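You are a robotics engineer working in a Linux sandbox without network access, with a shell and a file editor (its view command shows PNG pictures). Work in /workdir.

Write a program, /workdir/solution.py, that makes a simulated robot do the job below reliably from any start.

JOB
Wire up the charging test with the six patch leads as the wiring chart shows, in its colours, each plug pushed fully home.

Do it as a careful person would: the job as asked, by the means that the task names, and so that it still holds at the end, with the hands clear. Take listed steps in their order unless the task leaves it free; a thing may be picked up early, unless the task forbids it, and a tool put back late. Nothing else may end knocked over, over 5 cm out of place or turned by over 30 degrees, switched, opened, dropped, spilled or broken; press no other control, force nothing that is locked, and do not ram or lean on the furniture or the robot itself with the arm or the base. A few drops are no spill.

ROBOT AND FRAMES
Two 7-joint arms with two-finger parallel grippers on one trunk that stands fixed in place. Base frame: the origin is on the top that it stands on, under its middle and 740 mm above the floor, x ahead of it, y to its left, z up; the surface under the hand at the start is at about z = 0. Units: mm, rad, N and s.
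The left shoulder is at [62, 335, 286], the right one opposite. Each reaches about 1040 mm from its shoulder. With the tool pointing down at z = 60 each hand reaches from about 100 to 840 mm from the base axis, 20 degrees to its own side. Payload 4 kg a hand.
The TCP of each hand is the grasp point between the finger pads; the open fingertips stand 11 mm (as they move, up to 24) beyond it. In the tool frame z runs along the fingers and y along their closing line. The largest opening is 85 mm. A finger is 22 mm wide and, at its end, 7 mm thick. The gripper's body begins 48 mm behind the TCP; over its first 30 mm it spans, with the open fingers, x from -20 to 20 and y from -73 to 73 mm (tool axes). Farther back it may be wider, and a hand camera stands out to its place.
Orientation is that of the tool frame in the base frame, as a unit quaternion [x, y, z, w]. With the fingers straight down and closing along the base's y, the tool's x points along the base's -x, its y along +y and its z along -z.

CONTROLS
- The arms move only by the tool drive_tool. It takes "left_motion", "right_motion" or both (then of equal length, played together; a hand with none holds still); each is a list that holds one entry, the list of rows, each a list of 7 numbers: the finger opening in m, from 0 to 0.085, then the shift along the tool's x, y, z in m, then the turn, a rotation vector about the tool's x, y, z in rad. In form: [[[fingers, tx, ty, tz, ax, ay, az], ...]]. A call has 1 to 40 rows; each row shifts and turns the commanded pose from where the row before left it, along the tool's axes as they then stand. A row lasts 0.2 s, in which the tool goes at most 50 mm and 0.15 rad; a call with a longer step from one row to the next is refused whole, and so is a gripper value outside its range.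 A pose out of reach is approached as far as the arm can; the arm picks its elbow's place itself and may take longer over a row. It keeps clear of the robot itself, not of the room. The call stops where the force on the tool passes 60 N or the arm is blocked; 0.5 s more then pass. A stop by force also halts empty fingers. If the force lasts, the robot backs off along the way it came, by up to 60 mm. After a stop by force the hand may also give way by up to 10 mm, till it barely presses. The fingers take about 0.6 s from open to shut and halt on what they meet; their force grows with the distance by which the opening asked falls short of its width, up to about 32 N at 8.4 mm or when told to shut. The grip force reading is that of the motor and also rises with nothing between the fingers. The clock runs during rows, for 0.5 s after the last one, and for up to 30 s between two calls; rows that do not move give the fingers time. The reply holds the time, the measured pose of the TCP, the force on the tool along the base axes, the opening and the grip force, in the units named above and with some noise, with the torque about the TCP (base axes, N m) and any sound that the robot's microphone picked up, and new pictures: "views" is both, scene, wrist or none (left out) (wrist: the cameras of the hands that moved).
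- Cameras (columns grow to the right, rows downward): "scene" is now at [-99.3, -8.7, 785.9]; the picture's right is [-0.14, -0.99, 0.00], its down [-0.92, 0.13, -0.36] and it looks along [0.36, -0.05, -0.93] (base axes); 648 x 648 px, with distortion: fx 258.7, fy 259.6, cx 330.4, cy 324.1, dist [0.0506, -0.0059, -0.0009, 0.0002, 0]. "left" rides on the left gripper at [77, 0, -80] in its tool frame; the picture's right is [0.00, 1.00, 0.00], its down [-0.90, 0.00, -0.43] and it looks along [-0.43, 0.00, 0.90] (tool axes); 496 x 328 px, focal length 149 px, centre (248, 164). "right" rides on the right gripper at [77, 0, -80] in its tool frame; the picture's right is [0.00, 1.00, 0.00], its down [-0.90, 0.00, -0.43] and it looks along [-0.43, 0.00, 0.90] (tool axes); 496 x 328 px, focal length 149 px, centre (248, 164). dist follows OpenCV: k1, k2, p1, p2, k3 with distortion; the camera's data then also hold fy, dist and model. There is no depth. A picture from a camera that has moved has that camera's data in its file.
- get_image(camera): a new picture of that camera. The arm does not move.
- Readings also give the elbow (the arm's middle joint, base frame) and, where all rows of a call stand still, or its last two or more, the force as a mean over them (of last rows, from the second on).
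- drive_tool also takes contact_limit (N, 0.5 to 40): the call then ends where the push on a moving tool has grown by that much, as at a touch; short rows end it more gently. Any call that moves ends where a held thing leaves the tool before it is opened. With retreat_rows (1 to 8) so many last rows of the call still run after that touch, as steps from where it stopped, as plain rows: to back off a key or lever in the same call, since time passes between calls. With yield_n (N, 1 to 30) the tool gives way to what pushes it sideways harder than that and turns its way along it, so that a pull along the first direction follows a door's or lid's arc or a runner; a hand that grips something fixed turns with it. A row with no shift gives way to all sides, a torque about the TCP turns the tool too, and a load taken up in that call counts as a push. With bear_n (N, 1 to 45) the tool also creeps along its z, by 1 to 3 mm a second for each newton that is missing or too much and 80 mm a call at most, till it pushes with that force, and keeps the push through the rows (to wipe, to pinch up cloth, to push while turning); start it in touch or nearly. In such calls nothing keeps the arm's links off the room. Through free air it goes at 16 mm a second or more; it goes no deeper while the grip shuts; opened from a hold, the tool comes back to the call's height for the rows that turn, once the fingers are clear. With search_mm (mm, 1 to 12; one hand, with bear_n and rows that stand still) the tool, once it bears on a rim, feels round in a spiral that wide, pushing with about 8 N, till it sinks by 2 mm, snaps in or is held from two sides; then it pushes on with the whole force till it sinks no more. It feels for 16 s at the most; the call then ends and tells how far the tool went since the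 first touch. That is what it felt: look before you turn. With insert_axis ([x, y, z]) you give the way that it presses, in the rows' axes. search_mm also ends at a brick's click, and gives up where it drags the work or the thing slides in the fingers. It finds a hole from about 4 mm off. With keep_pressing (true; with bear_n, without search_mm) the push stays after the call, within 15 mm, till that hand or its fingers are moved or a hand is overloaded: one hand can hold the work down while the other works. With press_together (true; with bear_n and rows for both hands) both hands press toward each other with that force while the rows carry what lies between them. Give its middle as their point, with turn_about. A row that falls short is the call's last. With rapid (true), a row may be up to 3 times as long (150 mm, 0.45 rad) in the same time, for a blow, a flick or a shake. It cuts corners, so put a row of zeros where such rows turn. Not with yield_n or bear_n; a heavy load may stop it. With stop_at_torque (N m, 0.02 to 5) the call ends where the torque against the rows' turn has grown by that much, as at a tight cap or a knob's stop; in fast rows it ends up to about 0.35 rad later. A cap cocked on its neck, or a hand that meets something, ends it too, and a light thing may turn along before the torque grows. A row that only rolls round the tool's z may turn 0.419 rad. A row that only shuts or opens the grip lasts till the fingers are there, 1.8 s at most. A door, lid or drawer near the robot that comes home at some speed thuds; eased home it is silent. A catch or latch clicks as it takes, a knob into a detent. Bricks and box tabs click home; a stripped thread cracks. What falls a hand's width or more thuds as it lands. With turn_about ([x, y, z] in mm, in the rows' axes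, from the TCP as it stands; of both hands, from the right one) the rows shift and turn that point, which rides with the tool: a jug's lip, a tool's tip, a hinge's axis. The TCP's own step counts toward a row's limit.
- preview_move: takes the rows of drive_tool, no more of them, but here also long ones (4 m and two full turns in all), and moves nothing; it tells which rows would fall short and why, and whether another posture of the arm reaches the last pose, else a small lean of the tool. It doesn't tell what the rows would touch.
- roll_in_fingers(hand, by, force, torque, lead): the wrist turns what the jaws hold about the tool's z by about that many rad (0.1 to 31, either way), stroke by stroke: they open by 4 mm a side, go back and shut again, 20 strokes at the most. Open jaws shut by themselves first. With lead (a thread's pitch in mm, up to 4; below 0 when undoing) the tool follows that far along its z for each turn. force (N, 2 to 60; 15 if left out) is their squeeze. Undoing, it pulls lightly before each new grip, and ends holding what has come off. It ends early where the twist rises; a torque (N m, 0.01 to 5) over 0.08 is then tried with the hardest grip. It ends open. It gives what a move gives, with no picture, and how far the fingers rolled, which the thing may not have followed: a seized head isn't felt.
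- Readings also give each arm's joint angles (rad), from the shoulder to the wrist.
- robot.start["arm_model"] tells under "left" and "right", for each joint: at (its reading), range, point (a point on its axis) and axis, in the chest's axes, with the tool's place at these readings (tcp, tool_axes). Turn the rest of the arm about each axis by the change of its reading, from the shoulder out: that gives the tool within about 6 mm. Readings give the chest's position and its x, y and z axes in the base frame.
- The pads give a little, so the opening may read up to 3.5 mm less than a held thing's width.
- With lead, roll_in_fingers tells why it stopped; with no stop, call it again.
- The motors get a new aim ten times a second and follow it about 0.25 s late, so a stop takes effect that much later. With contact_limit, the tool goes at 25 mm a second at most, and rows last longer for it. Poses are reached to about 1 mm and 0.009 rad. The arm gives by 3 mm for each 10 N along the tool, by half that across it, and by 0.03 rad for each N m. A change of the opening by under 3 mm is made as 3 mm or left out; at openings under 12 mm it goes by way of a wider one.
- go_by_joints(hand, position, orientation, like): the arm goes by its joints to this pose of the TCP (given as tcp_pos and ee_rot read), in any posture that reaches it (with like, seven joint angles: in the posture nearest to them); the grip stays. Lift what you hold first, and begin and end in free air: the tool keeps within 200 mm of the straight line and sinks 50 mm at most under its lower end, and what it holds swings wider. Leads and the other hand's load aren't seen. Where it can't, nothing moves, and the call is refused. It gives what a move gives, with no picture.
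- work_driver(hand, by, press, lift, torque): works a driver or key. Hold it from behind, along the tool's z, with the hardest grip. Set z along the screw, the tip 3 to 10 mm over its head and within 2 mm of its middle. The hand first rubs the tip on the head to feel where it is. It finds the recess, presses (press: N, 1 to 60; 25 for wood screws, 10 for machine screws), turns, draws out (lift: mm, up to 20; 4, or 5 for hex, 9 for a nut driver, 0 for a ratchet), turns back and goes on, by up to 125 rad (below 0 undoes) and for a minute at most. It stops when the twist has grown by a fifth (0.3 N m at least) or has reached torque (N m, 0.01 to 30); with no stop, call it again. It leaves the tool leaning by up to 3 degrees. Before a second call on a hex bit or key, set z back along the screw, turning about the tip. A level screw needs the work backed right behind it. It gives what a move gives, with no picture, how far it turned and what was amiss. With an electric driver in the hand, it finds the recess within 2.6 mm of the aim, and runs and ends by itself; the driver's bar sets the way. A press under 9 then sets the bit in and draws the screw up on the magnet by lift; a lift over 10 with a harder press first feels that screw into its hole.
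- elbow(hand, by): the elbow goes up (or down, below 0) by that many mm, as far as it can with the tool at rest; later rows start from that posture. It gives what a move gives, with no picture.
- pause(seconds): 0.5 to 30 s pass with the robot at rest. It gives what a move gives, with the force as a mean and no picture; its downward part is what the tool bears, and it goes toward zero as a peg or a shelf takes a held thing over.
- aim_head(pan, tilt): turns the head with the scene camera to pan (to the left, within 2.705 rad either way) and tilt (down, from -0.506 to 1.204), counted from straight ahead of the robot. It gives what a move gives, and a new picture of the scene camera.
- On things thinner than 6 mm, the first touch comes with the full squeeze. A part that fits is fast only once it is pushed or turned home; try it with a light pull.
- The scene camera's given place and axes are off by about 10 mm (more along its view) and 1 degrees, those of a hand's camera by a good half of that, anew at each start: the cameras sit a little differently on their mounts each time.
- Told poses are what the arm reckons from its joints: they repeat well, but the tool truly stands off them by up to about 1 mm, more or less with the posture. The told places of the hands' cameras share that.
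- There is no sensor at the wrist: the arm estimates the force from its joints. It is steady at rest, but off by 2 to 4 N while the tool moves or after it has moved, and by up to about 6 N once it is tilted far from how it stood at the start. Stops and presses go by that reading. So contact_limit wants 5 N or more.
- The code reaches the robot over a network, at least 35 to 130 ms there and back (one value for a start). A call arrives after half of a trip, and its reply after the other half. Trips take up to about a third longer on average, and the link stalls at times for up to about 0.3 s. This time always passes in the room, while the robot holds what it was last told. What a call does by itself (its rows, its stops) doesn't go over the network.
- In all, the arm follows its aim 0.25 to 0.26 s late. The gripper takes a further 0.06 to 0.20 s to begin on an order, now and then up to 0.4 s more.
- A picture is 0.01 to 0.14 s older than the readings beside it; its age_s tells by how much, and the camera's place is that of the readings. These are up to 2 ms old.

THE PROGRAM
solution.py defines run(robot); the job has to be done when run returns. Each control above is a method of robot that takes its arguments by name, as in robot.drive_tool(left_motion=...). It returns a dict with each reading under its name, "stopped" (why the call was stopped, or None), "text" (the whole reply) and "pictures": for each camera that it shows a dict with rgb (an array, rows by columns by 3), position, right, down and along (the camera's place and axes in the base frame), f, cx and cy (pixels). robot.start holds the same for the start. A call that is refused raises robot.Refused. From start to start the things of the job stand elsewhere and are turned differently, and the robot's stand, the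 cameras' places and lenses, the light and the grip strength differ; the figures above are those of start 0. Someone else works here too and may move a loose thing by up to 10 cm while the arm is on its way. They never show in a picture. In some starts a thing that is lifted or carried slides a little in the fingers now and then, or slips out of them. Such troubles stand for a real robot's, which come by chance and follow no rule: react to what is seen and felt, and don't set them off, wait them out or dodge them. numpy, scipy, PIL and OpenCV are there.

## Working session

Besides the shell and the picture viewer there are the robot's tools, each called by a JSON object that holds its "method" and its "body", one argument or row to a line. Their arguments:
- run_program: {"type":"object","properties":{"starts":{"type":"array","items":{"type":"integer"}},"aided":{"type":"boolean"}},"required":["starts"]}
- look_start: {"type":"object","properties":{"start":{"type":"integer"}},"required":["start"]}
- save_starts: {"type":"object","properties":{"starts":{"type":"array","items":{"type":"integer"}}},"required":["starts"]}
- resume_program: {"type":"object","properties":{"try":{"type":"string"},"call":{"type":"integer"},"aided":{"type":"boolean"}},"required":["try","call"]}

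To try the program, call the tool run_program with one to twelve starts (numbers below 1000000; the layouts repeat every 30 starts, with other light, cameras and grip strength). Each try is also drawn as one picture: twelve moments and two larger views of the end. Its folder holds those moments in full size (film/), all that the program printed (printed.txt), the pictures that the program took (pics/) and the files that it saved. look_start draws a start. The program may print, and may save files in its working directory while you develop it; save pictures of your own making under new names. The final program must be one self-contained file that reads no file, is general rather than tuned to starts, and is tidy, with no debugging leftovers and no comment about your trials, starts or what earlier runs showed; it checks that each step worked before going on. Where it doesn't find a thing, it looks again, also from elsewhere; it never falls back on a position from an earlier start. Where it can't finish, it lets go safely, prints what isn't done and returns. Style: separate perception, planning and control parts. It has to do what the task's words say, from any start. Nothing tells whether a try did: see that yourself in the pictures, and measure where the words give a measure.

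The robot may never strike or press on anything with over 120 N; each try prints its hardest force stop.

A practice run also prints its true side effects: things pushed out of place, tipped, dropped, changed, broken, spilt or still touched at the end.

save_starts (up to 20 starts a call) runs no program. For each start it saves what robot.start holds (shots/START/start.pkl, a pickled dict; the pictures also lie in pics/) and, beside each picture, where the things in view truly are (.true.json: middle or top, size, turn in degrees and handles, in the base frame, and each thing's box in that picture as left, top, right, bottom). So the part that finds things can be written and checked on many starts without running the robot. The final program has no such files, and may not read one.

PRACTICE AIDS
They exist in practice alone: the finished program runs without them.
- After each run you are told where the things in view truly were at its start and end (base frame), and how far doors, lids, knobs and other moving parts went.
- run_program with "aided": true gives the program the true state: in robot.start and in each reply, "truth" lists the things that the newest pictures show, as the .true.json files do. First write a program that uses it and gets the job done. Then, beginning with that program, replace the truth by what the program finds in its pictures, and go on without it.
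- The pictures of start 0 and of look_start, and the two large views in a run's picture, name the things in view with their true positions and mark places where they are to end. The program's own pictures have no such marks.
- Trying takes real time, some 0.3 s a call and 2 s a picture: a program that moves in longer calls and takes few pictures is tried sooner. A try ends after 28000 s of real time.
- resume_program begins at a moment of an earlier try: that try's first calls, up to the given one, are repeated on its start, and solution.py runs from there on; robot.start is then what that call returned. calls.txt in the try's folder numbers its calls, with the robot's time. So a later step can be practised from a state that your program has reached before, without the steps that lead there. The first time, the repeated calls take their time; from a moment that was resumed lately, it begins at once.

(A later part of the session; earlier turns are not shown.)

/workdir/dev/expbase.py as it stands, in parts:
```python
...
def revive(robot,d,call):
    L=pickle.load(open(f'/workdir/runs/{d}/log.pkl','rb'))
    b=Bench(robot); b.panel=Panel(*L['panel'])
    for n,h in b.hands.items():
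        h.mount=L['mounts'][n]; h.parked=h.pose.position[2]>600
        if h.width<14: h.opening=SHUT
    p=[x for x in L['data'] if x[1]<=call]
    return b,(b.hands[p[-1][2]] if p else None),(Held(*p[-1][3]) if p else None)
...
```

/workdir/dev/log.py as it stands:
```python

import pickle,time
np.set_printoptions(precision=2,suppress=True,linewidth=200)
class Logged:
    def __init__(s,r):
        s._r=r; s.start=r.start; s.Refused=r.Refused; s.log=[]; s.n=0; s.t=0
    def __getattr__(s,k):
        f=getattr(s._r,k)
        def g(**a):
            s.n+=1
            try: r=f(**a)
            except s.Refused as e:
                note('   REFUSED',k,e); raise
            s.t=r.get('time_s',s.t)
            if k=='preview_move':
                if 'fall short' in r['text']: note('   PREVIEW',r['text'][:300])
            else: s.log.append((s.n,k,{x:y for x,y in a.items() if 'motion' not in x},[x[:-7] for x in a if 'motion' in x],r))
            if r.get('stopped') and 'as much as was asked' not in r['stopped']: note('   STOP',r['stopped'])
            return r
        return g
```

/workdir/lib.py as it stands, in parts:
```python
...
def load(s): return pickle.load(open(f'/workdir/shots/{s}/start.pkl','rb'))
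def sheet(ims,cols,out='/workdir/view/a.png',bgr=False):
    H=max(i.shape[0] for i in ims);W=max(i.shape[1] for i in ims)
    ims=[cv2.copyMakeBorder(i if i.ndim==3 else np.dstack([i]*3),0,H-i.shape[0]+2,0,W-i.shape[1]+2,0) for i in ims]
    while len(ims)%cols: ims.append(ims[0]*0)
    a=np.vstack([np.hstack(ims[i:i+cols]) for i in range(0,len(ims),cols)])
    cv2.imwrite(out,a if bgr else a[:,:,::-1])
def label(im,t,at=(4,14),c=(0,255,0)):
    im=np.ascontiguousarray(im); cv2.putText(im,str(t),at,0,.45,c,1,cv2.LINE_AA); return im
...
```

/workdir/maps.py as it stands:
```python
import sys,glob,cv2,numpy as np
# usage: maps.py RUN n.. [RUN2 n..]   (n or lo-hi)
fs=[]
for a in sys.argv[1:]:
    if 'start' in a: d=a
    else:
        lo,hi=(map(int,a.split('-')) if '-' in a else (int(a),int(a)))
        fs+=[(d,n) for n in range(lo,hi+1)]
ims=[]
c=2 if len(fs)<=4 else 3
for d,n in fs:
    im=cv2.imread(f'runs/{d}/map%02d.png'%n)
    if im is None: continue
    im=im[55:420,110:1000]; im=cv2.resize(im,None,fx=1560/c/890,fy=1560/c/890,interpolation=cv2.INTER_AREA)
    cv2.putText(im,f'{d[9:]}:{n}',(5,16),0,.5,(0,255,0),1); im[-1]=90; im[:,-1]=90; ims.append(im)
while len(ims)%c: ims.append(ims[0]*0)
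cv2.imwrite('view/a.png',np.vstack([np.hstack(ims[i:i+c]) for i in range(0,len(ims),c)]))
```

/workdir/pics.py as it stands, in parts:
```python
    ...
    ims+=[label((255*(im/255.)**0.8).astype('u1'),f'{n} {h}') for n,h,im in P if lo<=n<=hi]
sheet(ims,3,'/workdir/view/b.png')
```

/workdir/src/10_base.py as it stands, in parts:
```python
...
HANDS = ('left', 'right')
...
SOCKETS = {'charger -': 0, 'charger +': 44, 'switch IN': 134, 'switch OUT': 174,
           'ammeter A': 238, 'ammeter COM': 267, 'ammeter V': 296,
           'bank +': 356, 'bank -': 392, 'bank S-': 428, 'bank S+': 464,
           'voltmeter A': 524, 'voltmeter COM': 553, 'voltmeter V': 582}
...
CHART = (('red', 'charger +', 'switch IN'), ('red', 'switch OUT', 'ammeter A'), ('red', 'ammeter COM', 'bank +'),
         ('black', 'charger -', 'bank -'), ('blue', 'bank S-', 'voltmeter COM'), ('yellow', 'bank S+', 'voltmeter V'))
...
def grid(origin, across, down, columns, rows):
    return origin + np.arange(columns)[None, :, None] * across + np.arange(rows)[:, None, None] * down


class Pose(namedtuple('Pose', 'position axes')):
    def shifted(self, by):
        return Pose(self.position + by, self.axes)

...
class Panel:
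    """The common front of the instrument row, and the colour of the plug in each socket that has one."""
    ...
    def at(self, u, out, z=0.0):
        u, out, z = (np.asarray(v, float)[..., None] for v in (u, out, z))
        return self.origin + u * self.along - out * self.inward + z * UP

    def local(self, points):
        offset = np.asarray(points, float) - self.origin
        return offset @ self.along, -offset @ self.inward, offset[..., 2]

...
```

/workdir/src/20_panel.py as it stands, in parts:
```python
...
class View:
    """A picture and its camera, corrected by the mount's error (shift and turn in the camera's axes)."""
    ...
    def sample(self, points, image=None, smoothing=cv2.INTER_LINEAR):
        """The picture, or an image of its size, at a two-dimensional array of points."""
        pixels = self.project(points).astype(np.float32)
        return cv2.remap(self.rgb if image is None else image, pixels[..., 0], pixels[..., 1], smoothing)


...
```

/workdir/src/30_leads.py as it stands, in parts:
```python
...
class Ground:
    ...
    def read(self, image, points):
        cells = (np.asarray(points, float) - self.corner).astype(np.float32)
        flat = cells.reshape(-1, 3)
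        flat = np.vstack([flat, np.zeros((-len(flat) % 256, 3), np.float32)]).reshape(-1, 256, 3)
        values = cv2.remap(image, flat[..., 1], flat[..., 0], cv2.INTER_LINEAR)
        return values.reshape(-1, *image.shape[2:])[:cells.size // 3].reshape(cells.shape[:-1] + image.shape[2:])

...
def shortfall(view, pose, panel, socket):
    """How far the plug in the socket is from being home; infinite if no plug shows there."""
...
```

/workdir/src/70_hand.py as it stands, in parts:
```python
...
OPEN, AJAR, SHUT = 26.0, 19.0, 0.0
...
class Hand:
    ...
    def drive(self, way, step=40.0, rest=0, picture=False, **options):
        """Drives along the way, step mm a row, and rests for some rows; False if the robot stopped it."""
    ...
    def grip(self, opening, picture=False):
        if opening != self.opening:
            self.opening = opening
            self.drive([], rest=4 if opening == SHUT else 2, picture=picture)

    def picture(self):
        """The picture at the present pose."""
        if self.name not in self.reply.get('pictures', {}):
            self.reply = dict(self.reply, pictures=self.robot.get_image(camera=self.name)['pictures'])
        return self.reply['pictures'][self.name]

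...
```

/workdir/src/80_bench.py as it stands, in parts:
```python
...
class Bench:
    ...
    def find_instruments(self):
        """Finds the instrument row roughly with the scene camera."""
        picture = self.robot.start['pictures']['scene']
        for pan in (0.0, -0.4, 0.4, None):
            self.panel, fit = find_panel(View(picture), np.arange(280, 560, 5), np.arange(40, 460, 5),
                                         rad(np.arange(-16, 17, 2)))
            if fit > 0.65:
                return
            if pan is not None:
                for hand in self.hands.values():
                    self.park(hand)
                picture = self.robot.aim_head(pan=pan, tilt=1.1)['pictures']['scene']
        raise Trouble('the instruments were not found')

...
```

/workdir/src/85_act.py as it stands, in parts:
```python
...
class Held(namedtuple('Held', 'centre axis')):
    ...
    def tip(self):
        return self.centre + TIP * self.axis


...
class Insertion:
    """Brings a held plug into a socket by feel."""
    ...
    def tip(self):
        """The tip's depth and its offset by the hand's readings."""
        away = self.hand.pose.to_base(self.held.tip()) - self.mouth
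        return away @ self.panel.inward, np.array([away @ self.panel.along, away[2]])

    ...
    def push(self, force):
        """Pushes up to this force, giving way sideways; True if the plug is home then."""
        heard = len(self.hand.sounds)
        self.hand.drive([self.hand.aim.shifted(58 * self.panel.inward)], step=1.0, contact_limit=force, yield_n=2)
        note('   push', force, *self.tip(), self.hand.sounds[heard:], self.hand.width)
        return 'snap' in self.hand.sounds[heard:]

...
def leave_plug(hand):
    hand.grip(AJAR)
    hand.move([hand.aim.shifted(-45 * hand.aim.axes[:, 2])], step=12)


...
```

```bash
cd /workdir && grep -v -e probe -e '   face' -e '   held' -e '  short' -e 'push' runs/020_start17/notes.txt | cut -c1-140 | head -75
```

```text
[49 126] PLAN 1 2.1s 12 Lay 4.8 red(57,81,-96) left/1/36/0 -> red(248,200,-60) s1
[69 192] PLAN 2 1.3s 12 Insert 6.8 red(265,239,-52) right/0/22/0 -> charger + s-1
[98 282] PLAN 3 0.0s 12 Insert 0.6 red(-34,57,12) right/0/22/0 -> switch IN s0
[121 336] PLAN 4 1.3s 12 Lay 8.8 yellow(462,65,94) right/1/36/35 -> yellow(388,165,60) s1
[142 398] PLAN 5 0.0s 12 Insert 4.0 yellow(391,169,60) left/0/22/0 -> bank S+ s1
[175 483] PLAN 6 0.0s 12 Insert 0.6 yellow(543,43,-22) left/0/22/0 -> voltmeter V s0
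[198 536] PLAN 7 0.3s 12 Lay 6.0 blue(596,223,78) left/0/-12/0 -> blue(416,165,-30) s1
[218 596] PLAN 8 0.0s 12 Insert 3.2 blue(412,165,-34) left/0/22/0 -> voltmeter COM s1
[250 677] PLAN 9 0.2s 12 Lay 15.5 blue~(610,90,156) left/0/-12/0 -> blue~(684,178,156) s0
[267 710] PLAN 10 0.1s 12 Insert 7.2 blue(694,138,-54) left/0/22/0 -> bank S- s0
[291 762] PLAN 11 2.8s 12 Lay 19.1 red(269,108,104) left/0/12/0 -> red(360,165,-0) s1
[319 830] PLAN 12 1.7s 12 Lay 15.3 black~(250,111,-59) right/0/0/0 -> black~(198,252,-59) s0
[343 883] PLAN 13 0.0s 12 Insert 0.6 red(358,165,-6) left/0/22/0 -> ammeter A s1
[375 969] PLAN 14 0.0s 12 Insert 1.0 red(310,41,-12) right/0/22/0 -> switch OUT s0
[401 1041] PLAN 15 2.1s 12 Lay 7.9 red(-10,172,-100) right/0/-24/0 -> red(-88,130,-120) s1
[425 1106] TROUBLE the right hand has no way to [ 225. -457.  210.]
[425 1106] TROUBLE the right hand has no way to [ 196. -446.  260.]
[425 1106] TROUBLE the right hand has no way to [ 194. -449.  210.]
[425 1106] TROUBLE the right hand has no way to [ 225. -454.  260.]
[431 1120] TROUBLE the right hand has no way to [ 118. -413.  283.]
[431 1120] TROUBLE the right hand has no way to [ 164. -405.  260.]
[431 1120] TROUBLE the right hand has no way to [ -21. -405.  243.]
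[431 1120] TROUBLE the right hand has no way to [  76. -456.  260.]
[431 1120] PLAN 16 0.0s 12 Insert 4.6 red(-87,128,-126) left/0/22/0 -> ammeter COM s1
[473 1256] PLAN 17 0.0s 12 Insert 0.1 red(351,52,-22) left/0/22/0 -> bank + s0
[495 1302] PLAN 18 0.8s 12 Lay 5.6 black(39,225,66) right/0/36/0 -> black(-20,95,55) s0
[500 1318] TROUBLE the black lead does not lie as was thought
[524 1379] PLAN 19 0.9s 12 Lay 9.9 black(37,223,68) right/0/0/-35 -> black(392,95,-0) s0
[535 1406] TROUBLE the right hand does not hold the black lead (opening 15.6 mm)
[541 1416] PLAN 20 0.9s 12 Insert 5.4 black(35,216,50) right/0/22/0 -> charger - s0
[553 1448] TROUBLE the right hand does not hold the black lead (opening 16.0 mm)
[570 1481] PLAN 21 0.9s 12 Lay 11.8 black(89,271,-134) right/0/24/0 -> black(-0,75,-0) s0
[572 1485] TROUBLE the black lead does not lie as was thought
[577 1493] PLAN 22 0.7s 12 Insert 8.2 black(36,216,56) right/0/22/0 -> charger - s0
[589 1531] TROUBLE the right hand does not hold the black lead (opening 16.0 mm)
[597 1542] PLAN 23 0.6s 12 Insert 7.3 black(59,235,-134) right/0/22/0 -> charger - s0
[603 1557] TROUBLE the black lead does not lie as was thought
[624 1611] PLAN 24 0.5s 11 Insert 13.1 black(36,216,56) right/0/22/0 -> charger - s0
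[629 1633] TROUBLE the black lead does not lie as was thought
[634 1639] PLAN 25 5.5s 12 Lay 12.6 black(64,244,-154) right/0/-12/35 -> black(392,120,-0) s0
[640 1660] TROUBLE the black lead does not lie as was thought
[658 1692] PLAN 26 0.3s 11 Insert 17.0 black(36,215,58) right/0/22/0 -> charger - s0
[660 1696] TROUBLE the black lead does not lie as was thought
[674 1727] TROUBLE the right hand has no way to [  84. -455.  260.]
[674 1727] TROUBLE the right hand has no way to [ 113. -464.  260.]
[674 1727] TROUBLE the right hand has no way to [ 114. -405.  233.]
[674 1727] TROUBLE the right hand has no way to [ 128. -413.  283.]
[676 1732] PLAN 27 0.3s 11 Lay 19.9 black(36,217,54) right/0/0/0 -> black(392,95,-0) s0
[688 1769] TROUBLE the right hand does not hold the black lead (opening 16.0 mm)
[696 1781] TROUBLE the right hand has no way to [ 114. -405.  233.]
[696 1781] TROUBLE the right hand has no way to [ 168. -379.  260.]
[696 1781] TROUBLE the right hand has no way to [ 174. -409.  260.]
[696 1781] TROUBLE the right hand has no way to [ 128. -414.  283.]
[696 1781] PLAN 28 1.1s 12 Lay 13.4 black(52,224,-120) right/0/-12/0 -> black(392,95,-0) s0
[702 1799] TROUBLE the black lead does not lie as was thought
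[705 1803] TROUBLE the right hand has no way to [ 130. -407.  283.]
[705 1803] TROUBLE the right hand has no way to [ 114. -405.  233.]
[705 1803] TROUBLE the right hand has no way to [   8. -447.  193.]
[705 1803] TROUBLE the right hand has no way to [  78. -451.  260.]
[715 1820] TROUBLE the right hand has no way to [ 126. -464.  260.]
[715 1820] TROUBLE the right hand has no way to [ 134. -405.  233.]
[715 1820] TROUBLE the right hand has no way to [  98. -451.  260.]
[715 1820] TROUBLE the right hand has no way to [ 126. -466.  210.]
[719 1831] PLAN 29 4.0s 12 Lay 19.5 black(64,247,54) right/0/-24/-35 -> black(392,150,-0) s0
[729 1851]    STOP stopped in row 1 (right hand): the held thing left the tool; the commanded pose is now the measured one
[739 1883] PLAN 30 5.6s 12 Insert 0.2 black(429,95,-36) right/0/22/0 -> bank - s0
[746 1900] TROUBLE the right hand does not hold the black lead (opening 16.3 mm)
[754 1912] PLAN 31 0.8s 12 Insert 2.6 black(430,97,-42) left/0/22/0 -> bank - s0
[766 1950] TROUBLE the left hand does not hold the black lead (opening 16.0 mm)
[776 1966] PLAN 32 1.0s 12 Insert 8.8 black(431,97,-42) left/0/22/0 -> bank - s0
[785 1982] TROUBLE the left hand does not hold the black lead (opening 16.0 mm)
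[795 1999] PLAN 33 1.2s 12 Insert 10.0 black(431,99,-44) right/0/22/0 -> charger - s0
[805 2030] TROUBLE the right hand does not hold the black lead (opening 16.0 mm)
[813 2042] PLAN 34 1.0s 12 Insert 14.0 black(396,118,-48) right/0/22/0 -> bank - s0
[819 2055] TROUBLE the black lead does not lie as was thought
```

```bash
cd /workdir && cat > short.py <<'EOF'
from lib import *
import sys
run=sys.argv[1]; socks=[s.replace('_',' ') for s in sys.argv[3:]]; n0=int(sys.argv[2])
D=pickle.load(open(f'runs/{run}/log.pkl','rb'));panel=Panel(*D['panel'])
for c,a,b in CHART: panel.plugged[a]=c;panel.plugged[b]=c
import builtins
last=[None]
def note(*a): last[0]=a
import lib; lib.note=note
ims=[]
for n,k,a,h,r in D['log']:
    if n<n0: continue
    for name,p in r.get('pictures',{}).items():
        if name not in HANDS or f'{name}_tcp_pos' not in r: continue
        v=View(p,D['mounts'][name]);pose=Pose(np.array(r[f'{name}_tcp_pos']),Rotation.from_quat(r[f'{name}_ee_rot']).as_matrix())
        u,o,z=panel.local(v.position)
        if abs(u-SOCKETS[socks[0]])<130 and o<130 and z>120:
            out=[]
            for s in socks:
                shortfall(v,pose,panel,s); out.append('%s %.1f (%.2f)'%last[0][1:])
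            print(n,name,'cam %.0f %.0f %.0f'%(u,o,z),out)
            pts=grid(panel.at(SOCKETS[socks[0]]-50,-15,50),panel.along/3,-panel.inward/3,330,240)
            im=np.ascontiguousarray(v.sample(pts,smoothing=cv2.INTER_CUBIC))
            for o in (0,30,42): cv2.line(im,(0,(o+15)*3),(329,(o+15)*3),(0,255,0),1)
            ims.append(label(im,n))
sheet(ims[:12],4,'/workdir/view/b.png')
EOF
python3 short.py 020_start4 434 bank_+ bank_- ammeter_COM; grep -n -B1 -A1 -i -e pop -e snap runs/020_start4/calls.txt | tail -12 | cut -c1-200
```

```text
439 left cam 348 114 243 ['bank + 0.5 (0.02)', 'bank - -24.0 (1.00)', 'ammeter COM 0.5 (0.03)']
581 left cam 379 124 244 ['bank + 0.5 (0.01)', 'bank - -1.5 (0.27)', 'ammeter COM -0.5 (0.02)']
643 right cam 259 30 216 ['bank + 0.5 (0.03)', 'bank - -1.0 (0.05)', 'ammeter COM -0.5 (0.03)']
645 right cam 377 30 217 ['bank + 0.5 (0.02)', 'bank - -1.5 (0.12)', 'ammeter COM -0.5 (0.04)']
```

View /workdir/view/b.png

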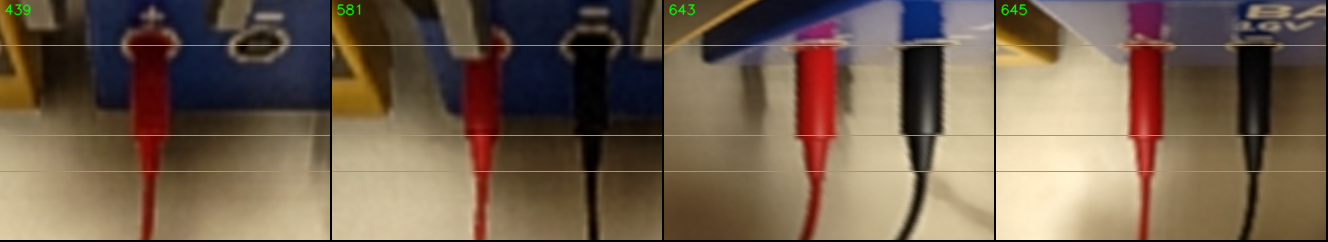

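```bash
cd /workdir && cat exp.sh dev/expbase.py; ls dev; sed -n 84,92p runs/020_start4/calls.txt | cut -c1-220; python3 - <<'EOF'
import json,glob
print(open(glob.glob('/workdir/shots/0/pics/*scene.true.json')[0]).read()[:500])
EOF
cat > pushes.py <<'EOF'
from lib import *
for run in sys.argv[1:]:
    D=pickle.load(open(f'runs/{run}/log.pkl','rb'))
    for n,k,a,h,r in D['log']:
        if a.get('yield_n'):
            print(run[4:],n,a['contact_limit'],np.array(r[h[0]+'_ft_force']),np.array(r[h[0]+'_wrist_torque']),r[h[0]+'_gripper_force'],r.get('heard'))
EOF
python3 pushes.py 020_start4
```

```text
cd /workdir; cat src/[0-9]*.py dev/log.py dev/expbase.py dev/$1.py > solution.py; python3 -m py_compile solution.py
def note(*a): print(*[round(float(x),2) if isinstance(x,(float,np.floating)) else x for x in a])
def revive(robot,d,call):
    L=pickle.load(open(f'/workdir/runs/{d}/log.pkl','rb'))
    b=Bench(robot); b.panel=Panel(*L['panel'])
    for n,h in b.hands.items():
        h.mount=L['mounts'][n]; h.parked=h.pose.position[2]>600
        if h.width<14: h.opening=SHUT
    p=[x for x in L['data'] if x[1]<=call]
    return b,(b.hands[p[-1][2]] if p else None),(Held(*p[-1][3]) if p else None)
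def state(ins,tag):
    h=ins.hand
    note(tag,'tip',*ins.tip(),'aim-pose',h.aim.position-h.pose.position,'rot',np.degrees(h.pose.axes@turn_between(h.pose.axes,h.aim.axes)),'F',h.force,np.array(h.reply[h.name+'_wrist_torque']),[w for w in('snap','pop') if w in h.reply['text']],(h.reply['stopped'] or '')[:30])
e1.py
expbase.py
hooks.py
log.py
survey.py
84 180.3 s drive_tool
85 181.1 s drive_tool
86 182.7 s drive_tool
87 183.9 s drive_tool
88 184.7 s drive_tool
89 187.9 s drive_tool
90 191.5 s drive_tool
91 192.7 s drive_tool
92 194.1 s drive_tool
{"time_s": 0.0, "things": [{"name": "red patch lead", "centre": [150.0, 208.0, 3.0], "corners": [[171.0, 251.0, 2.0], [144.0, 254.0, 2.0], [118.0, 152.0, 6.0], [161.0, 145.0, 6.0]], "top_z": 6.0, "box": [229, 344, 266, 361]}, {"name": "red banana plug", "centre": [113.0, 125.0, 6.0], "size": [12.0, 12.0, 60.0], "yaw": 8.0, "tilt": 90, "foot_top_z": [0.0, 12.0], "box": [265, 357, 284, 361]}, {"name": "red banana plug", "centre": [157.0, 117.0, 6.0], "size": [12.0, 12.0, 60.0], "yaw": 156.0, "tilt
start4 89 18 [-5.3 -1.3  1.6] [ 0.32 -1.4   0.27] 28.3 None
start4 90 28 [-6.5 -1.6 -0.4] [ 0.36 -2.18  0.35] 28.6 snap
start4 114 18 [-1.9 -1.3  0.8] [ 0.01 -0.24  0.22] 29.0 None
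start4 115 28 [-2.   0.5 -0.1] [-0.21 -0.1   0.14] 28.4 snap
start4 142 18 [-1.  -0.4 -0.7] [ 0.18 -0.25 -0.04] 28.6 None
start4 143 28 [-1.6 -1.3 -1.1] [ 0.37 -0.26 -0.16] 28.8 snap
start4 167 18 [-3.2 -0.5 -2. ] [ 0.11 -0.25 -0.04] 29.1 None
start4 168 28 [-2.2 -0.3 -1.6] [ 0.19 -0.22 -0.05] 28.8 snap
start4 242 18 [-2.9  0.7 -0.5] [-0.35 -0.48 -0.01] 28.9 None
start4 244 18 [-3.1  0.7 -1.6] [-0.21 -0.02 -0.01] 29.5 None
start4 245 28 [-5.  -0.3 -1.1] [-0.14 -0.46  0.16] 28.7 snap
start4 271 18 [-3.1 -0.1  0.8] [-0.27 -0.26  0.07] 29.1 snap
start4 324 18 [-1.8  0.1 -0.2] [-0.22 -0.17  0.04] 28.8 None
start4 326 18 [-4.  -2.3  0. ] [ 0.18 -0.32  0.32] 29.1 None
start4 327 28 [-4.9 -0.8 -0.3] [ 0.07 -0.53  0.26] 28.7 None
start4 328 40 [-2.2  0.6  1.5] [-0.27 -0.12 -0.03] 29.0 snap
start4 352 18 [-4.1 -1.7  0.8] [ 0.12 -0.37  0.2 ] 28.6 None
start4 353 28 [-4.2 -1.2 -0.5] [-0.13 -0.56  0.22] 28.9 snap
start4 406 18 [-3.6 -1.6 -0.9] [ 0.35 -0.32 -0.05] 29.3 snap
start4 433 18 [-1.8 -1.4  1.6] [-0.05 -0.14  0.21] 29.0 None
start4 434 28 [-2.7 -1.1 -0.9] [-0.11 -0.3   0.15] 28.6 snap
start4 576 18 [-2.  -0.7  0.3] [-0.1  -0.2   0.18] 29.0 snap
start4 634 18 [-4.2 -0.2 -1.3] [-0.01 -0.34  0.08] 28.9 snap
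```

```bash
cd /workdir && cat > dev/e2.py <<'EOF'
def run(robot):
    b,h,held=revive(robot,'020_start4',113)
    ins=Insertion(h,b.panel,'switch OUT',held)
    def go(by,tag):
        h.drive([h.aim.shifted(by*b.panel.inward)],step=3,rest=2)
        d,o=ins.tip(); print(tag,'%.2f'%d,o,h.force,h.width,h.reply.get('heard') or '',(h.reply['stopped'] or '')[:20])
    go(0,'s')
    for i in range(45):
        go(0.8,'in')
        if -h.force[0]>42 or ins.tip()[0]>24: break
    for i in range(30):
        go(-1.2,'out')
        if ins.tip()[0]<8: break
EOF
bash exp.sh e2
```

```text
(no output)
```

{"method": "resume_program", "body": {
  "try": "020_start4",
  "call": 113
}}

```text
start 4: the program ran to its end; ended at 324 s after 68 calls; force stops 0; side effects: rig red3 lead b is still touched; picture: runs/021_start4/film.png
truly, at the start (base frame, mm): red patch lead middle [95.0, 223.0, 3.0]; red banana plug middle [120.0, 135.0, 6.0], turned 48.0 degrees; red banana plug middle [158.0, 158.0, 6.0], turned -164.0 degrees; red patch lead middle [299.0, 251.0, 3.0]; red banana plug middle [263.0, 168.0, 6.0], turned 8.0 degrees; red banana plug middle [306.0, 160.0, 6.0], turned 156.0 degrees; red patch lead middle [354.0, -47.0, 3.0]; red banana plug middle [312.0, 35.0, 6.0], turned 54.0 degrees; red banana plug middle [355.0, 45.0, 6.0], turned 163.0 degrees; black patch lead middle [251.0, -188.0, 2.0]; black banana plug middle [160.0, -47.0, 6.0], turned 36.0 degrees; black banana plug middle [200.0, -28.0, 6.0], turned 38.0 degrees; yellow patch lead middle [343.0, -319.0, 4.0]; yellow banana plug middle [294.0, -243.0, 6.0], turned -138.0 degrees; yellow banana plug middle [336.0, -228.0, 6.0], turned -164.0 degrees; blue patch lead middle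 [174.0, -377.0, 3.0]
truly, at the end (base frame, mm): red patch lead middle [95.0, 223.0, 3.0]; red banana plug middle [120.0, 135.0, 6.0], turned 48.0 degrees; red banana plug middle [158.0, 158.0, 6.0], turned -164.0 degrees; red patch lead middle [299.0, 251.0, 3.0]; red banana plug middle [263.0, 168.0, 6.0], turned 8.0 degrees; red banana plug middle [306.0, 160.0, 6.0], turned 156.0 degrees; red patch lead middle [321.0, 16.0, 32.0]; red banana plug middle [406.0, -23.0, 50.0], turned 81.0 degrees; red banana plug middle [387.0, 41.0, 51.0], turned 92.0 degrees; black patch lead middle [251.0, -188.0, 2.0]; black banana plug middle [160.0, -47.0, 6.0], turned 35.0 degrees; black banana plug middle [200.0, -28.0, 6.0], turned 57.0 degrees; yellow patch lead middle [343.0, -319.0, 4.0]; yellow banana plug middle [294.0, -243.0, 6.0], turned -138.0 degrees; yellow banana plug middle [336.0, -228.0, 6.0], turned -164.0 degrees; blue patch lead middle [174.0, -377.0, 3.0]
.91 [0.36 0.28] [-10.9   0.7   4. ] 11.6  
in 13.31 [ 0.4  -0.13] [-12.7   1.4   4.5] 11.6  
in 13.27 [ 0.4  -0.21] [-13.3   1.5   4.2] 11.6  
in 13.62 [ 0.5  -0.49] [-14.8   2.    3.9] 11.6  
in 13.72 [ 0.6  -0.59] [-15.2   2.3   4.3] 11.9  
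in 13.62 [ 0.34 -0.51] [-17.1   2.6   4.8] 11.9  
in 13.68 [ 0.34 -0.69] [-19.    3.    5.8] 11.9  
in 13.68 [ 0.34 -0.69] [-18.9   3.    5.7] 11.9  
in 13.73 [ 0.38 -0.78] [-20.8   3.5   6.5] 11.9  
in 13.89 [ 0.46 -0.86] [-22.2   3.9   7.4] 11.9  
in 13.89 [ 0.46 -0.86] [-22.2   4.2   7.4] 11.9  
in 13.95 [ 0.42 -0.95] [-24.2   3.4   7.7] 11.9  
in 14.10 [ 0.54 -1.05] [-25.7   3.5   7.9] 11.9  
in 14.10 [ 0.59 -1.05] [-25.8   3.4   8. ] 11.9  
in 14.76 [ 0.44 -1.43] [-26.7   3.3   8.6] 11.9  
in 14.96 [ 0.44 -1.43] [-27.2   3.5   8.9] 11.9  
in 16.16 [ 0.44 -1.43] [-27.8   3.6   9.1] 11.9  
in 16.52 [ 0.44 -1.51] [-28.5   3.9   9.3] 11.9  
in 16.42 [ 0.34 -1.71] [-28.7   4.1   9.5] 11.9  
in 17.32 [ 0.54 -1.81] [-29.4   4.4   9.4] 11.9  
in 17.32 [ 0.54 -1.81] [-29.4   4.3   9.6] 11.9  
in 17.68 [ 0.54 -2.  ] [-30.3   4.4  10.1] 11.9  
in 21.96 [ 0.35 -2.13] [-25.1   4.4   6.4] 11.6  
in 21.96 [ 0.35 -2.13] [-24.9   4.2   6.1] 11.6  
in 22.06 [ 0.3  -2.13] [-26.5   3.7   5.3] 11.6  
in 24.06 [ 0.35 -2.43] [-24.4   3.6   5.1] 11.6  
out 24.06 [ 0.35 -2.43] [-22.2   3.9   4.8] 11.6  
out 24.10 [ 0.27 -2.45] [-20.3   3.7   4.2] 11.6  
out 24.11 [ 0.33 -2.43] [-17.1   3.    3.1] 11.6  
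out 24.05 [ 0.26 -2.35] [-15.2   2.3   2.6] 11.6  
out 24.09 [ 0.31 -2.26] [-13.6   1.6   1.9] 11.6  
out 24.13 [ 0.21 -2.18] [-11.8   1.2   1.1] 11.6  
out 24.18 [ 0.24 -2.19] [-9.9  1.9  0.7] 11.6  
out 24.17 [ 0.18 -2.01] [-6.4  1.3 -0.5] 11.6  
out 24.17 [ 0.24 -2.01] [-4.9  0.9 -1.1] 11.6  
out 24.11 [ 0.24 -1.93] [-4.1  1.  -2.4] 11.6  
out 24.15 [ 0.06 -1.84] [-1.5  0.2 -3.1] 11.6  
out 24.15 [ 0.12 -1.84] [ 1.2 -0.9 -5.9] 11.6  
out 24.19 [ 0.08 -1.86] [ 2.9  0.1 -6.1] 11.9  
out 24.17 [ 0.06 -1.67] [ 6.3 -0.9 -7.6] 11.9  
out 24.07 [ 0.06 -1.67] [ 8.1 -1.4 -8.2] 11.9  
out 24.11 [-0.04 -1.49] [ 9.6 -2.  -8.9] 11.9  
out 23.85 [ 0.1 -1.1] [11.  -2.3 -9.5] 11.9  
out 23.73 [-0.11 -0.63] [12.9 -1.2 -8.4] 11.9  
out 23.63 [-0.25 -0.73] [14.6 -1.8 -8.8] 11.9  
out 16.31 [-0.13 -0.69] [ 3.2 -1.1 -3.6] 11.9  
out 14.91 [-0.03 -0.69] [ 2.9 -0.8 -3.4] 11.9  
out 10.93 [ 0.34 -0.47] [-0.6  0.8 -2.1] 11.6  
out 9.17 [0.44 0.23] [-1.4 -0.4 -0.6] 11.6  
out 8.57 [0.44 0.33] [-0.3 -0.4 -1.4] 11.6  
out 7.57 [0.14 0.23] [-0.9 -1.  -1.1] 11.6
```

```bash
cd /workdir && head -16 runs/021_start4/printed.txt; grep -c snap runs/021_start4/printed.txt; grep -n -e snap -e pop runs/021_start4/printed.txt
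```

```text
s 5.47 [0.13 0.13] [-0.2 -0.6  0.9] 11.6  
in 5.47 [0.13 0.13] [-0.2 -0.6  0.9] 11.6  
in 5.43 [0.13 0.13] [-2.6 -0.1  1.8] 11.6  
in 5.93 [0.23 0.13] [-3.4  0.3  1.8] 11.6  
in 6.13 [0.18 0.13] [-4.   0.4  2. ] 11.6  
in 6.59 [0.18 0.04] [-5.   0.5  2.5] 11.6  
in 6.79 [-0.02 -0.06] [-5.6  0.5  2.7] 11.6  
in 7.49 [0.16 0.04] [-6.6  1.2  2.6] 11.6  
in 7.49 [0.16 0.04] [-6.5  1.4  2.6] 11.6  
in 7.55 [ 0.26 -0.04] [-7.3  1.6  2.8] 11.6  
in 9.49 [0.28 0.24] [-5.8  1.4  2.5] 11.6  
in 10.49 [0.28 0.24] [-5.7  2.3  2.9] 11.6  
in 10.49 [0.28 0.14] [-5.7  2.4  3. ] 11.6  
in 11.89 [0.29 0.04] [-6.3  2.2  2.9] 11.6  
in 12.49 [0.56 0.44] [-7.8  1.6  3.8] 11.6  
in 12.55 [0.49 0.36] [-8.9  1.7  4.1] 11.6  
0
```

```bash
cd /workdir && cat > dev/e2.py <<'EOF'
def run(robot):
    b,h,held=revive(robot,'020_start4',113)
    ins=Insertion(h,b.panel,'switch OUT',held)
    def show(tag):
        d,o=ins.tip(); print(tag,'%.2f'%d,o,h.force,h.width,h.reply.get('heard') or '',(h.reply['stopped'] or '')[:20])
    def go(by,tag):
        h.drive([h.aim.shifted(by*b.panel.inward)],step=3,rest=2); show(tag)
    ins.push(18); show('18')
    h.grip(AJAR); show('open')
    h.drive([h.aim.shifted(-28.5*b.panel.inward), h.aim.shifted(-28.5*b.panel.inward+8*h.aim.axes[:,2])],step=8); show('back')
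    h.grip(SHUT,picture=True); show('shut')
    for i in range(30):
        go(1.2,'in')
        if -h.force[0]>40: break
    h.picture()
    go(-8,'rel')
    leave_plug(h); h.picture()
EOF
bash exp.sh e2
```

```text
(no output)
```

{"method": "resume_program", "body": {
  "try": "020_start4",
  "call": 113
}}

```text
start 4: the program ran to its end; ended at 284 s after 34 calls; force stops 0; side effects: none; picture: runs/022_start4/film.png
truly, at the start (base frame, mm): red patch lead middle [95.0, 223.0, 3.0]; red banana plug middle [120.0, 135.0, 6.0], turned 48.0 degrees; red banana plug middle [158.0, 158.0, 6.0], turned -164.0 degrees; red patch lead middle [299.0, 251.0, 3.0]; red banana plug middle [263.0, 168.0, 6.0], turned 8.0 degrees; red banana plug middle [306.0, 160.0, 6.0], turned 156.0 degrees; red patch lead middle [354.0, -47.0, 3.0]; red banana plug middle [312.0, 35.0, 6.0], turned 54.0 degrees; red banana plug middle [355.0, 45.0, 6.0], turned 163.0 degrees; black patch lead middle [251.0, -188.0, 2.0]; black banana plug middle [160.0, -47.0, 6.0], turned 36.0 degrees; black banana plug middle [200.0, -28.0, 6.0], turned 38.0 degrees; yellow patch lead middle [343.0, -319.0, 4.0]; yellow banana plug middle [294.0, -243.0, 6.0], turned -138.0 degrees; yellow banana plug middle [336.0, -228.0, 6.0], turned -164.0 degrees; blue patch lead middle [174.0, -377.0, 3.0]
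truly, at the end (base frame, mm): red patch lead middle [95.0, 223.0, 3.0]; red banana plug middle [120.0, 135.0, 6.0], turned 48.0 degrees; red banana plug middle [158.0, 158.0, 6.0], turned -164.0 degrees; red patch lead middle [299.0, 251.0, 3.0]; red banana plug middle [263.0, 168.0, 6.0], turned 8.0 degrees; red banana plug middle [306.0, 160.0, 6.0], turned 156.0 degrees; red patch lead middle [332.0, 21.0, 31.0]; red banana plug middle [406.0, -23.0, 50.0], turned 82.0 degrees; red banana plug middle [406.0, 41.0, 50.0], turned 88.0 degrees; black patch lead middle [251.0, -188.0, 2.0]; black banana plug middle [160.0, -47.0, 6.0], turned 35.0 degrees; black banana plug middle [200.0, -28.0, 6.0], turned 57.0 degrees; yellow patch lead middle [343.0, -319.0, 4.0]; yellow banana plug middle [294.0, -243.0, 6.0], turned -138.0 degrees; yellow banana plug middle [336.0, -228.0, 6.0], turned -164.0 degrees; blue patch lead middle [174.0, -377.0, 3.0]
   push 18 13.82 [ 0.44 -0.27]  11.9
18 13.82 [ 0.44 -0.27] [-1.7 -1.5  0.8] 11.9  stopped in row 14 (l
open 13.82 [ 0.44 -0.37] [-1.7 -1.2  0.7] 18.7  
back -12.38 [ 0.6  -7.67] [ 0.3 -1.2 -0.1] 18.7  
shut -12.18 [ 0.7  -7.67] [ 0.5 -1.7  0.1] 7.5  
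in -12.18 [ 0.8  -7.67] [-2.4 -0.9  0.5] 7.5  
in -12.26 [ 0.78 -7.84] [-6.  -0.8  1.5] 7.5  
in -12.30 [ 0.85 -7.93] [-7.6 -0.9  2. ] 7.5  
in -12.30 [ 0.8  -7.93] [-9.6 -0.3  2.7] 7.5  
in -12.24 [ 0.87 -8.01] [-11.7   0.    3.1] 7.5  
in -12.24 [ 0.87 -8.01] [-13.7   0.5   3.8] 7.5  
in -12.29 [ 0.91 -8.21] [-15.5   0.4   4.3] 7.5  
in -12.27 [ 1.   -8.38] [-18.8  -0.4   3.7] 7.5  
in -12.21 [ 1.1  -8.46] [-20.6  -0.1   4.1] 7.5  
in -12.26 [ 1.05 -8.55] [-22.2   0.4   4.9] 7.5  
in -11.76 [ 1.32 -8.35] [-22.9   0.4   5.1] 7.5  
in -11.76 [ 1.32 -8.35] [-24.3   0.9   5.8] 7.5  
in -11.75 [ 1.42 -8.43] [-27.8   2.    7.1] 7.5  
in -10.95 [ 1.47 -8.93] [-29.    1.9   6.8] 7.5  
in -10.55 [ 1.47 -9.13] [-29.    2.    6.8] 7.5  
in -9.45 [ 1.48 -9.43] [-30.3   1.    6.2] 8.2  
in -9.44 [ 1.42 -9.5 ] [-31.8   1.8   5.5] 8.2  
in -5.01 [ 0.83 -8.85] [-26.    0.7   4.7] 8.2 snap 
in -5.05 [ 0.85 -8.93] [-29.2   1.4   6.4] 8.2  
in -5.05 [ 0.95 -8.93] [-30.9   1.7   7.2] 8.2  
in -5.09 [ 0.97 -9.02] [-32.7   2.3   7.9] 8.2  
in -5.03 [ 0.97 -9.1 ] [-34.7   2.8   8.4] 8.2  
in -5.03 [ 0.97 -9.1 ] [-36.4   3.2   9.1] 8.2  
in -5.02 [ 0.96 -9.27] [-39.9   2.9   9.9] 8.2  
in -4.86 [ 1.1  -9.35] [-41.7   3.3  10.4] 8.2  
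rel -4.79 [ 0.95 -9.22] [-26.6   0.6   3.9] 8.2
```

```bash
cd /workdir && grep -v -e probe -e '   face' -e '   held' -e '  short' -e 'push' -e 'no way' runs/020_start12/notes.txt | cut -c1-120 | head -40; python3 maps.py 020_start12 1-12
```

```text
[46 100] PLAN 1 0.1s 12 Insert 0.2 red(233,116,60) left/0/22/0 -> ammeter A s1
[73 167] PLAN 2 0.0s 12 Insert 0.6 red(309,46,-16) left/0/22/0 -> switch OUT s0
[96 222] PLAN 3 0.0s 12 Insert 1.8 red(42,127,-112) right/0/22/0 -> switch IN s-1
[119 300] TROUBLE the plug did not go home
[137 354] PLAN 4 0.6s 12 Lay 4.0 red(35,124,-98) right/0/0/0 -> red(-4,100,-30) s-1
[157 409] PLAN 5 0.0s 12 Insert 4.3 red(-3,101,-26) right/0/22/0 -> switch IN s-1
[193 494] PLAN 6 0.0s 12 Insert 0.1 red(45,52,26) right/0/22/0 -> charger + s0
[215 541] PLAN 7 0.9s 12 Lay 19.0 black~(468,158,110) left/0/0/0 -> black~(372,273,110) s0
[228 573] TROUBLE something lies in the way of the fingers at the black lead
[236 586] PLAN 8 0.9s 12 Lay 20.3 black~(506,152,-88) left/1/0/0 -> black~(307,267,-88) s0
[265 644] PLAN 9 1.3s 12 Lay 6.1 yellow(554,128,106) left/0/-12/0 -> yellow(332,130,30) s1
[285 708] PLAN 10 0.0s 12 Insert 3.2 yellow(355,98,44) left/0/22/0 -> bank S+ s-1
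[312 780] PLAN 11 0.0s 12 Insert 0.0 yellow(377,74,18) left/0/22/0 -> voltmeter V s0
[342 845] PLAN 12 1.0s 12 Lay 5.7 blue(498,181,74) left/0/0/0 -> blue(388,130,-30) s-1
[362 902] PLAN 13 0.0s 12 Insert 3.2 blue(391,127,-26) left/0/22/0 -> bank S- s-1
[394 978] PLAN 14 0.0s 12 Insert 1.3 blue(355,30,12) left/0/22/0 -> voltmeter COM s0
[413 1035]    STOP stopped in row 39 (left hand): the arm was blocked (hand on something outside); the commanded pose is
[413 1035] TROUBLE the plug did not go home
[414 1038]    STOP stopped in row 10 (left hand): the held thing left the tool; the commanded pose is now the measured o
[430 1061] PLAN 15 0.2s 12 Lay 22.1 blue~(551,64,147) left/1/24/0 -> blue~(352,179,147) s0
[438 1077] TROUBLE the left hand does not hold the blue lead (opening 0.0 mm)
[461 1126] PLAN 16 0.3s 12 Lay 26.1 blue~(503,64,167) left/1/36/0 -> blue~(277,104,167) s0
[466 1154] TROUBLE the blue lead does not lie as was thought
[471 1160] PLAN 17 0.4s 12 Lay 28.2 blue~(558,71,145) left/1/12/0 -> blue~(359,186,145) s0
[473 1163] TROUBLE the blue lead does not lie as was thought
[478 1171] PLAN 18 0.3s 12 Lay 31.5 blue~(535,80,146) left/1/36/0 -> blue~(308,120,146) s0
[488 1188] TROUBLE the left hand did not get to [294. -91.  56.]: stopped in row 3 (left hand): the force on the tool ch
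[509 1223] PLAN 19 0.2s 12 Lay 33.0 blue~(509,58,138) left/1/24/35 -> blue~(310,173,138) s0
[511 1229] TROUBLE the blue lead does not lie as was thought
[516 1236] PLAN 20 0.2s 12 Lay 33.7 blue~(549,82,128) left/0/-24/0 -> blue~(323,122,128) s0
[518 1239] TROUBLE the blue lead does not lie as was thought
[523 1246] PLAN 21 0.3s 12 Lay 35.2 blue~(537,66,137) left/1/24/35 -> blue~(338,181,137) s0
[531 1261] TROUBLE the left hand does not hold the blue lead (opening 0.0 mm)
[545 1284] PLAN 22 0.7s 12 Lay 21.1 blue(497,108,144) left/1/12/35 -> blue(413,150,-55) s0
[551 1298] TROUBLE the blue lead does not lie as was thought
[556 1307] PLAN 23 0.2s 12 Lay 41.6 blue~(543,64,146) left/1/36/0 -> blue~(344,179,146) s0
[564 1322] TROUBLE the left hand does not hold the blue lead (opening 0.0 mm)
[585 1365] PLAN 24 0.2s 12 Lay 42.5 blue~(458,65,57) left/0/24/-35 -> blue~(328,140,57) s0
[590 1390] TROUBLE the blue lead does not lie as was thought
[595 1397] PLAN 25 0.2s 12 Lay 44.9 blue~(551,92,159) left/1/24/0 -> blue~(324,132,159) s0
```

View /workdir/view/a.png

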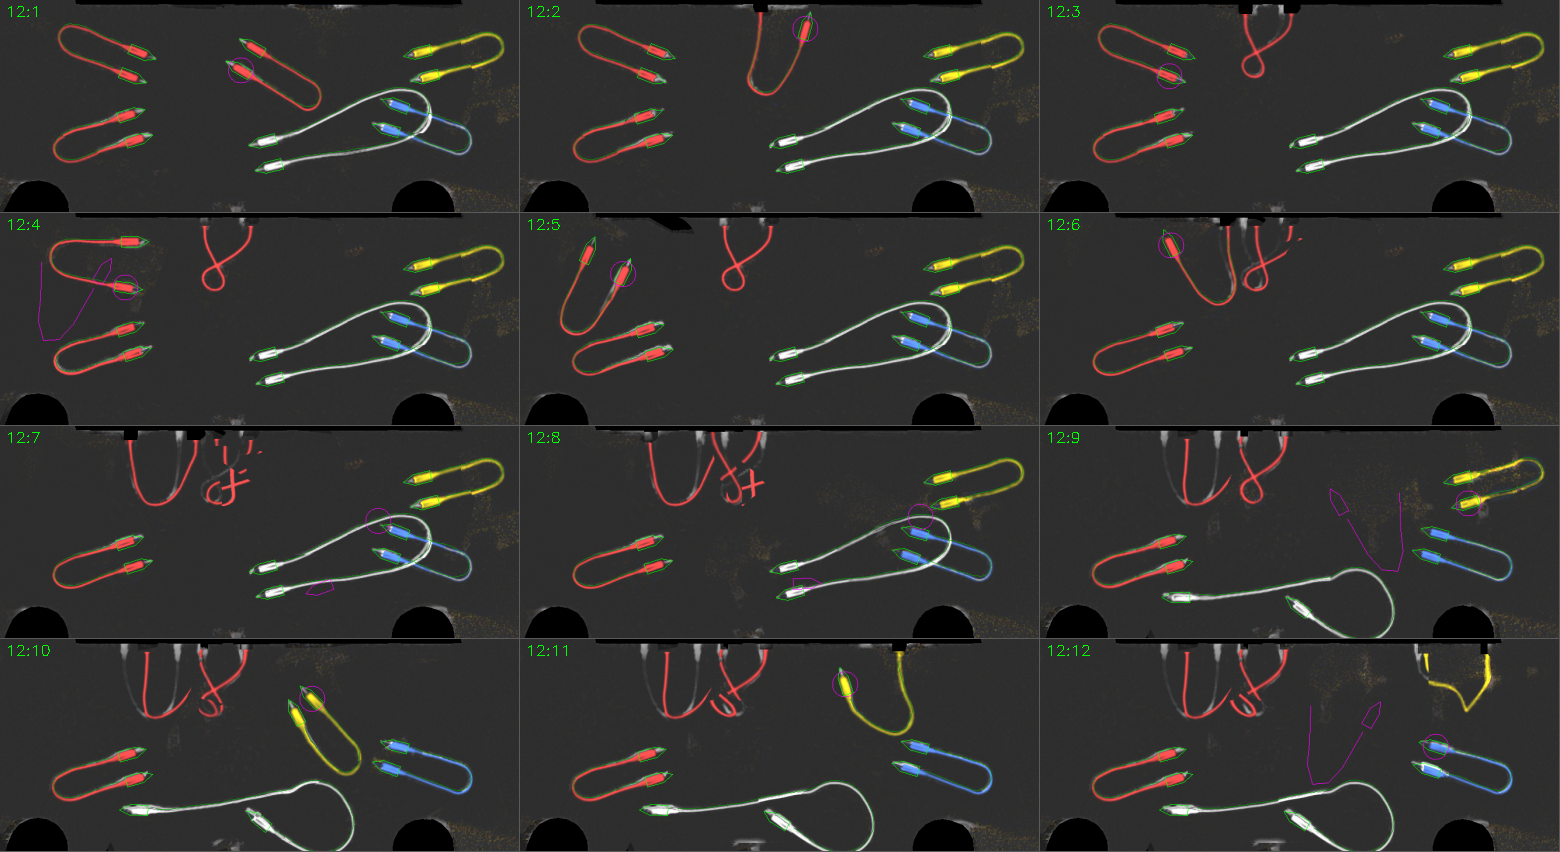

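```bash
cd /workdir && grep -e push runs/020_start12/notes.txt | cut -c1-70 | tail -14; grep -v -e probe -e '   face' -e '   held' -e '  short' -e 'no way' runs/020_start17/notes.txt | cut -c1-130 | awk '/PLAN 34/{f=1} f' | head -24; python3 maps.py 020_start17 9-20
```

```text
[183 476]    push 18 7.33 [ 0.22 -2.1 ]  12.0
[185 482]    push 18 13.22 [0.32 1.95]  12.0
[186 486]    push 28 17.87 [-0.03  1.42]  snap 12.0
[210 536]    push 18 18.15 [ 0.46 -1.99]  snap 12.0
[304 764]    push 18 12.67 [ 0.26 -1.3 ]  12.0
[305 772]    push 28 22.14 [  0.02 -10.22]  snap 12.0
[332 825]    push 18 16.28 [0.25 0.74]  12.0
[333 831]    push 28 18.73 [ 0.87 -1.6 ]  snap 11.5
[384 960]    push 18 7.75 [0.1  1.24]  11.5
[386 965]    push 18 12.57 [0.26 1.53]  11.5
[387 970]    push 28 18.24 [0.23 0.43]  snap 11.5
[411 1021]    push 18 13.13 [ 0.32 -0.69]  12.0
[412 1026]    push 28 19.9 [-0.14 -0.59]  12.0
[413 1035]    push 40 20.15 [-0.79 -0.61]  12.0
[813 2042] PLAN 34 1.0s 12 Insert 14.0 black(396,118,-48) right/0/22/0 -> bank - s0
[819 2055] TROUBLE the black lead does not lie as was thought
[834 2077] PLAN 35 0.7s 11 Lay 26.4 black(434,96,-48) right/0/0/-35 -> black(252,185,-55) s0
[853 2120] PLAN 36 0.9s 12 Insert 13.1 black(350,74,-6) right/0/22/0 -> charger - s0
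[859 2137] TROUBLE the black lead does not lie as was thought
[864 2144] PLAN 37 0.3s 12 Insert 0.0 black(240,151,-34) right/0/22/0 -> bank - s0
[881 2179]    push 18 11.83 [-0.3  -2.38]  11.6
[882 2183]    push 28 20.45 [-0.04 -3.4 ]  snap 11.6
[901 2219] PLAN 38 0.2s 12 Lay 3.4 black(422,169,8) left/0/-12/0 -> black(-0,95,-0) s0
[906 2239] TROUBLE the black lead does not lie as was thought
[923 2270] PLAN 39 0.0s 11 NONE
[935 2288] PLAN 40 0.2s 12 Insert 6.3 black(346,87,-18) right/0/22/0 -> charger - s0
[940 2310] TROUBLE the black lead does not lie as was thought
[945 2317] PLAN 41 0.1s 12 Lay 10.0 black(345,88,-18) right/0/12/35 -> black(0,120,25) s0
[959 2350] TROUBLE the right hand did not get to [292. 313.  56.]: stopped in row 7 (right hand): the force on the tool changed by
[975 2376] PLAN 42 0.1s 12 Lay 11.1 black(340,88,16) right/0/24/-35 -> black(-0,75,-0) s0
[989 2416] TROUBLE the right hand did not get to [334. 315.  56.]: stopped in row 10 (right hand): the force on the tool changed b
[1005 2444] PLAN 43 0.0s 12 Insert 1.5 black(335,76,-16) right/0/22/0 -> charger - s0
[1017 2478] TROUBLE the right hand did not get to [329. 315.  90.]: stopped in row 10 (right hand): the force on the tool changed 
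[1028 2499] TROUBLE the right hand did not get to [367. -32. 160.]: None
[1031 2501]    STOP stopped in row 3 (right hand): the force on the tool passed its limit at 64 N (the readings are from after the
[1031 2501] TROUBLE the right hand did not get to [367. -52. 160.]: stopped in row 3 (right hand): the force on the tool passed it
[1035 2504]    STOP stopped in row 2 (right hand): the force on the tool passed its limit at 64 N (the readings are from after the
[1035 2504] TROUBLE the right hand did not get to [367. -52. 160.]: stopped in row 2 (right hand): the force on the tool passed it
```

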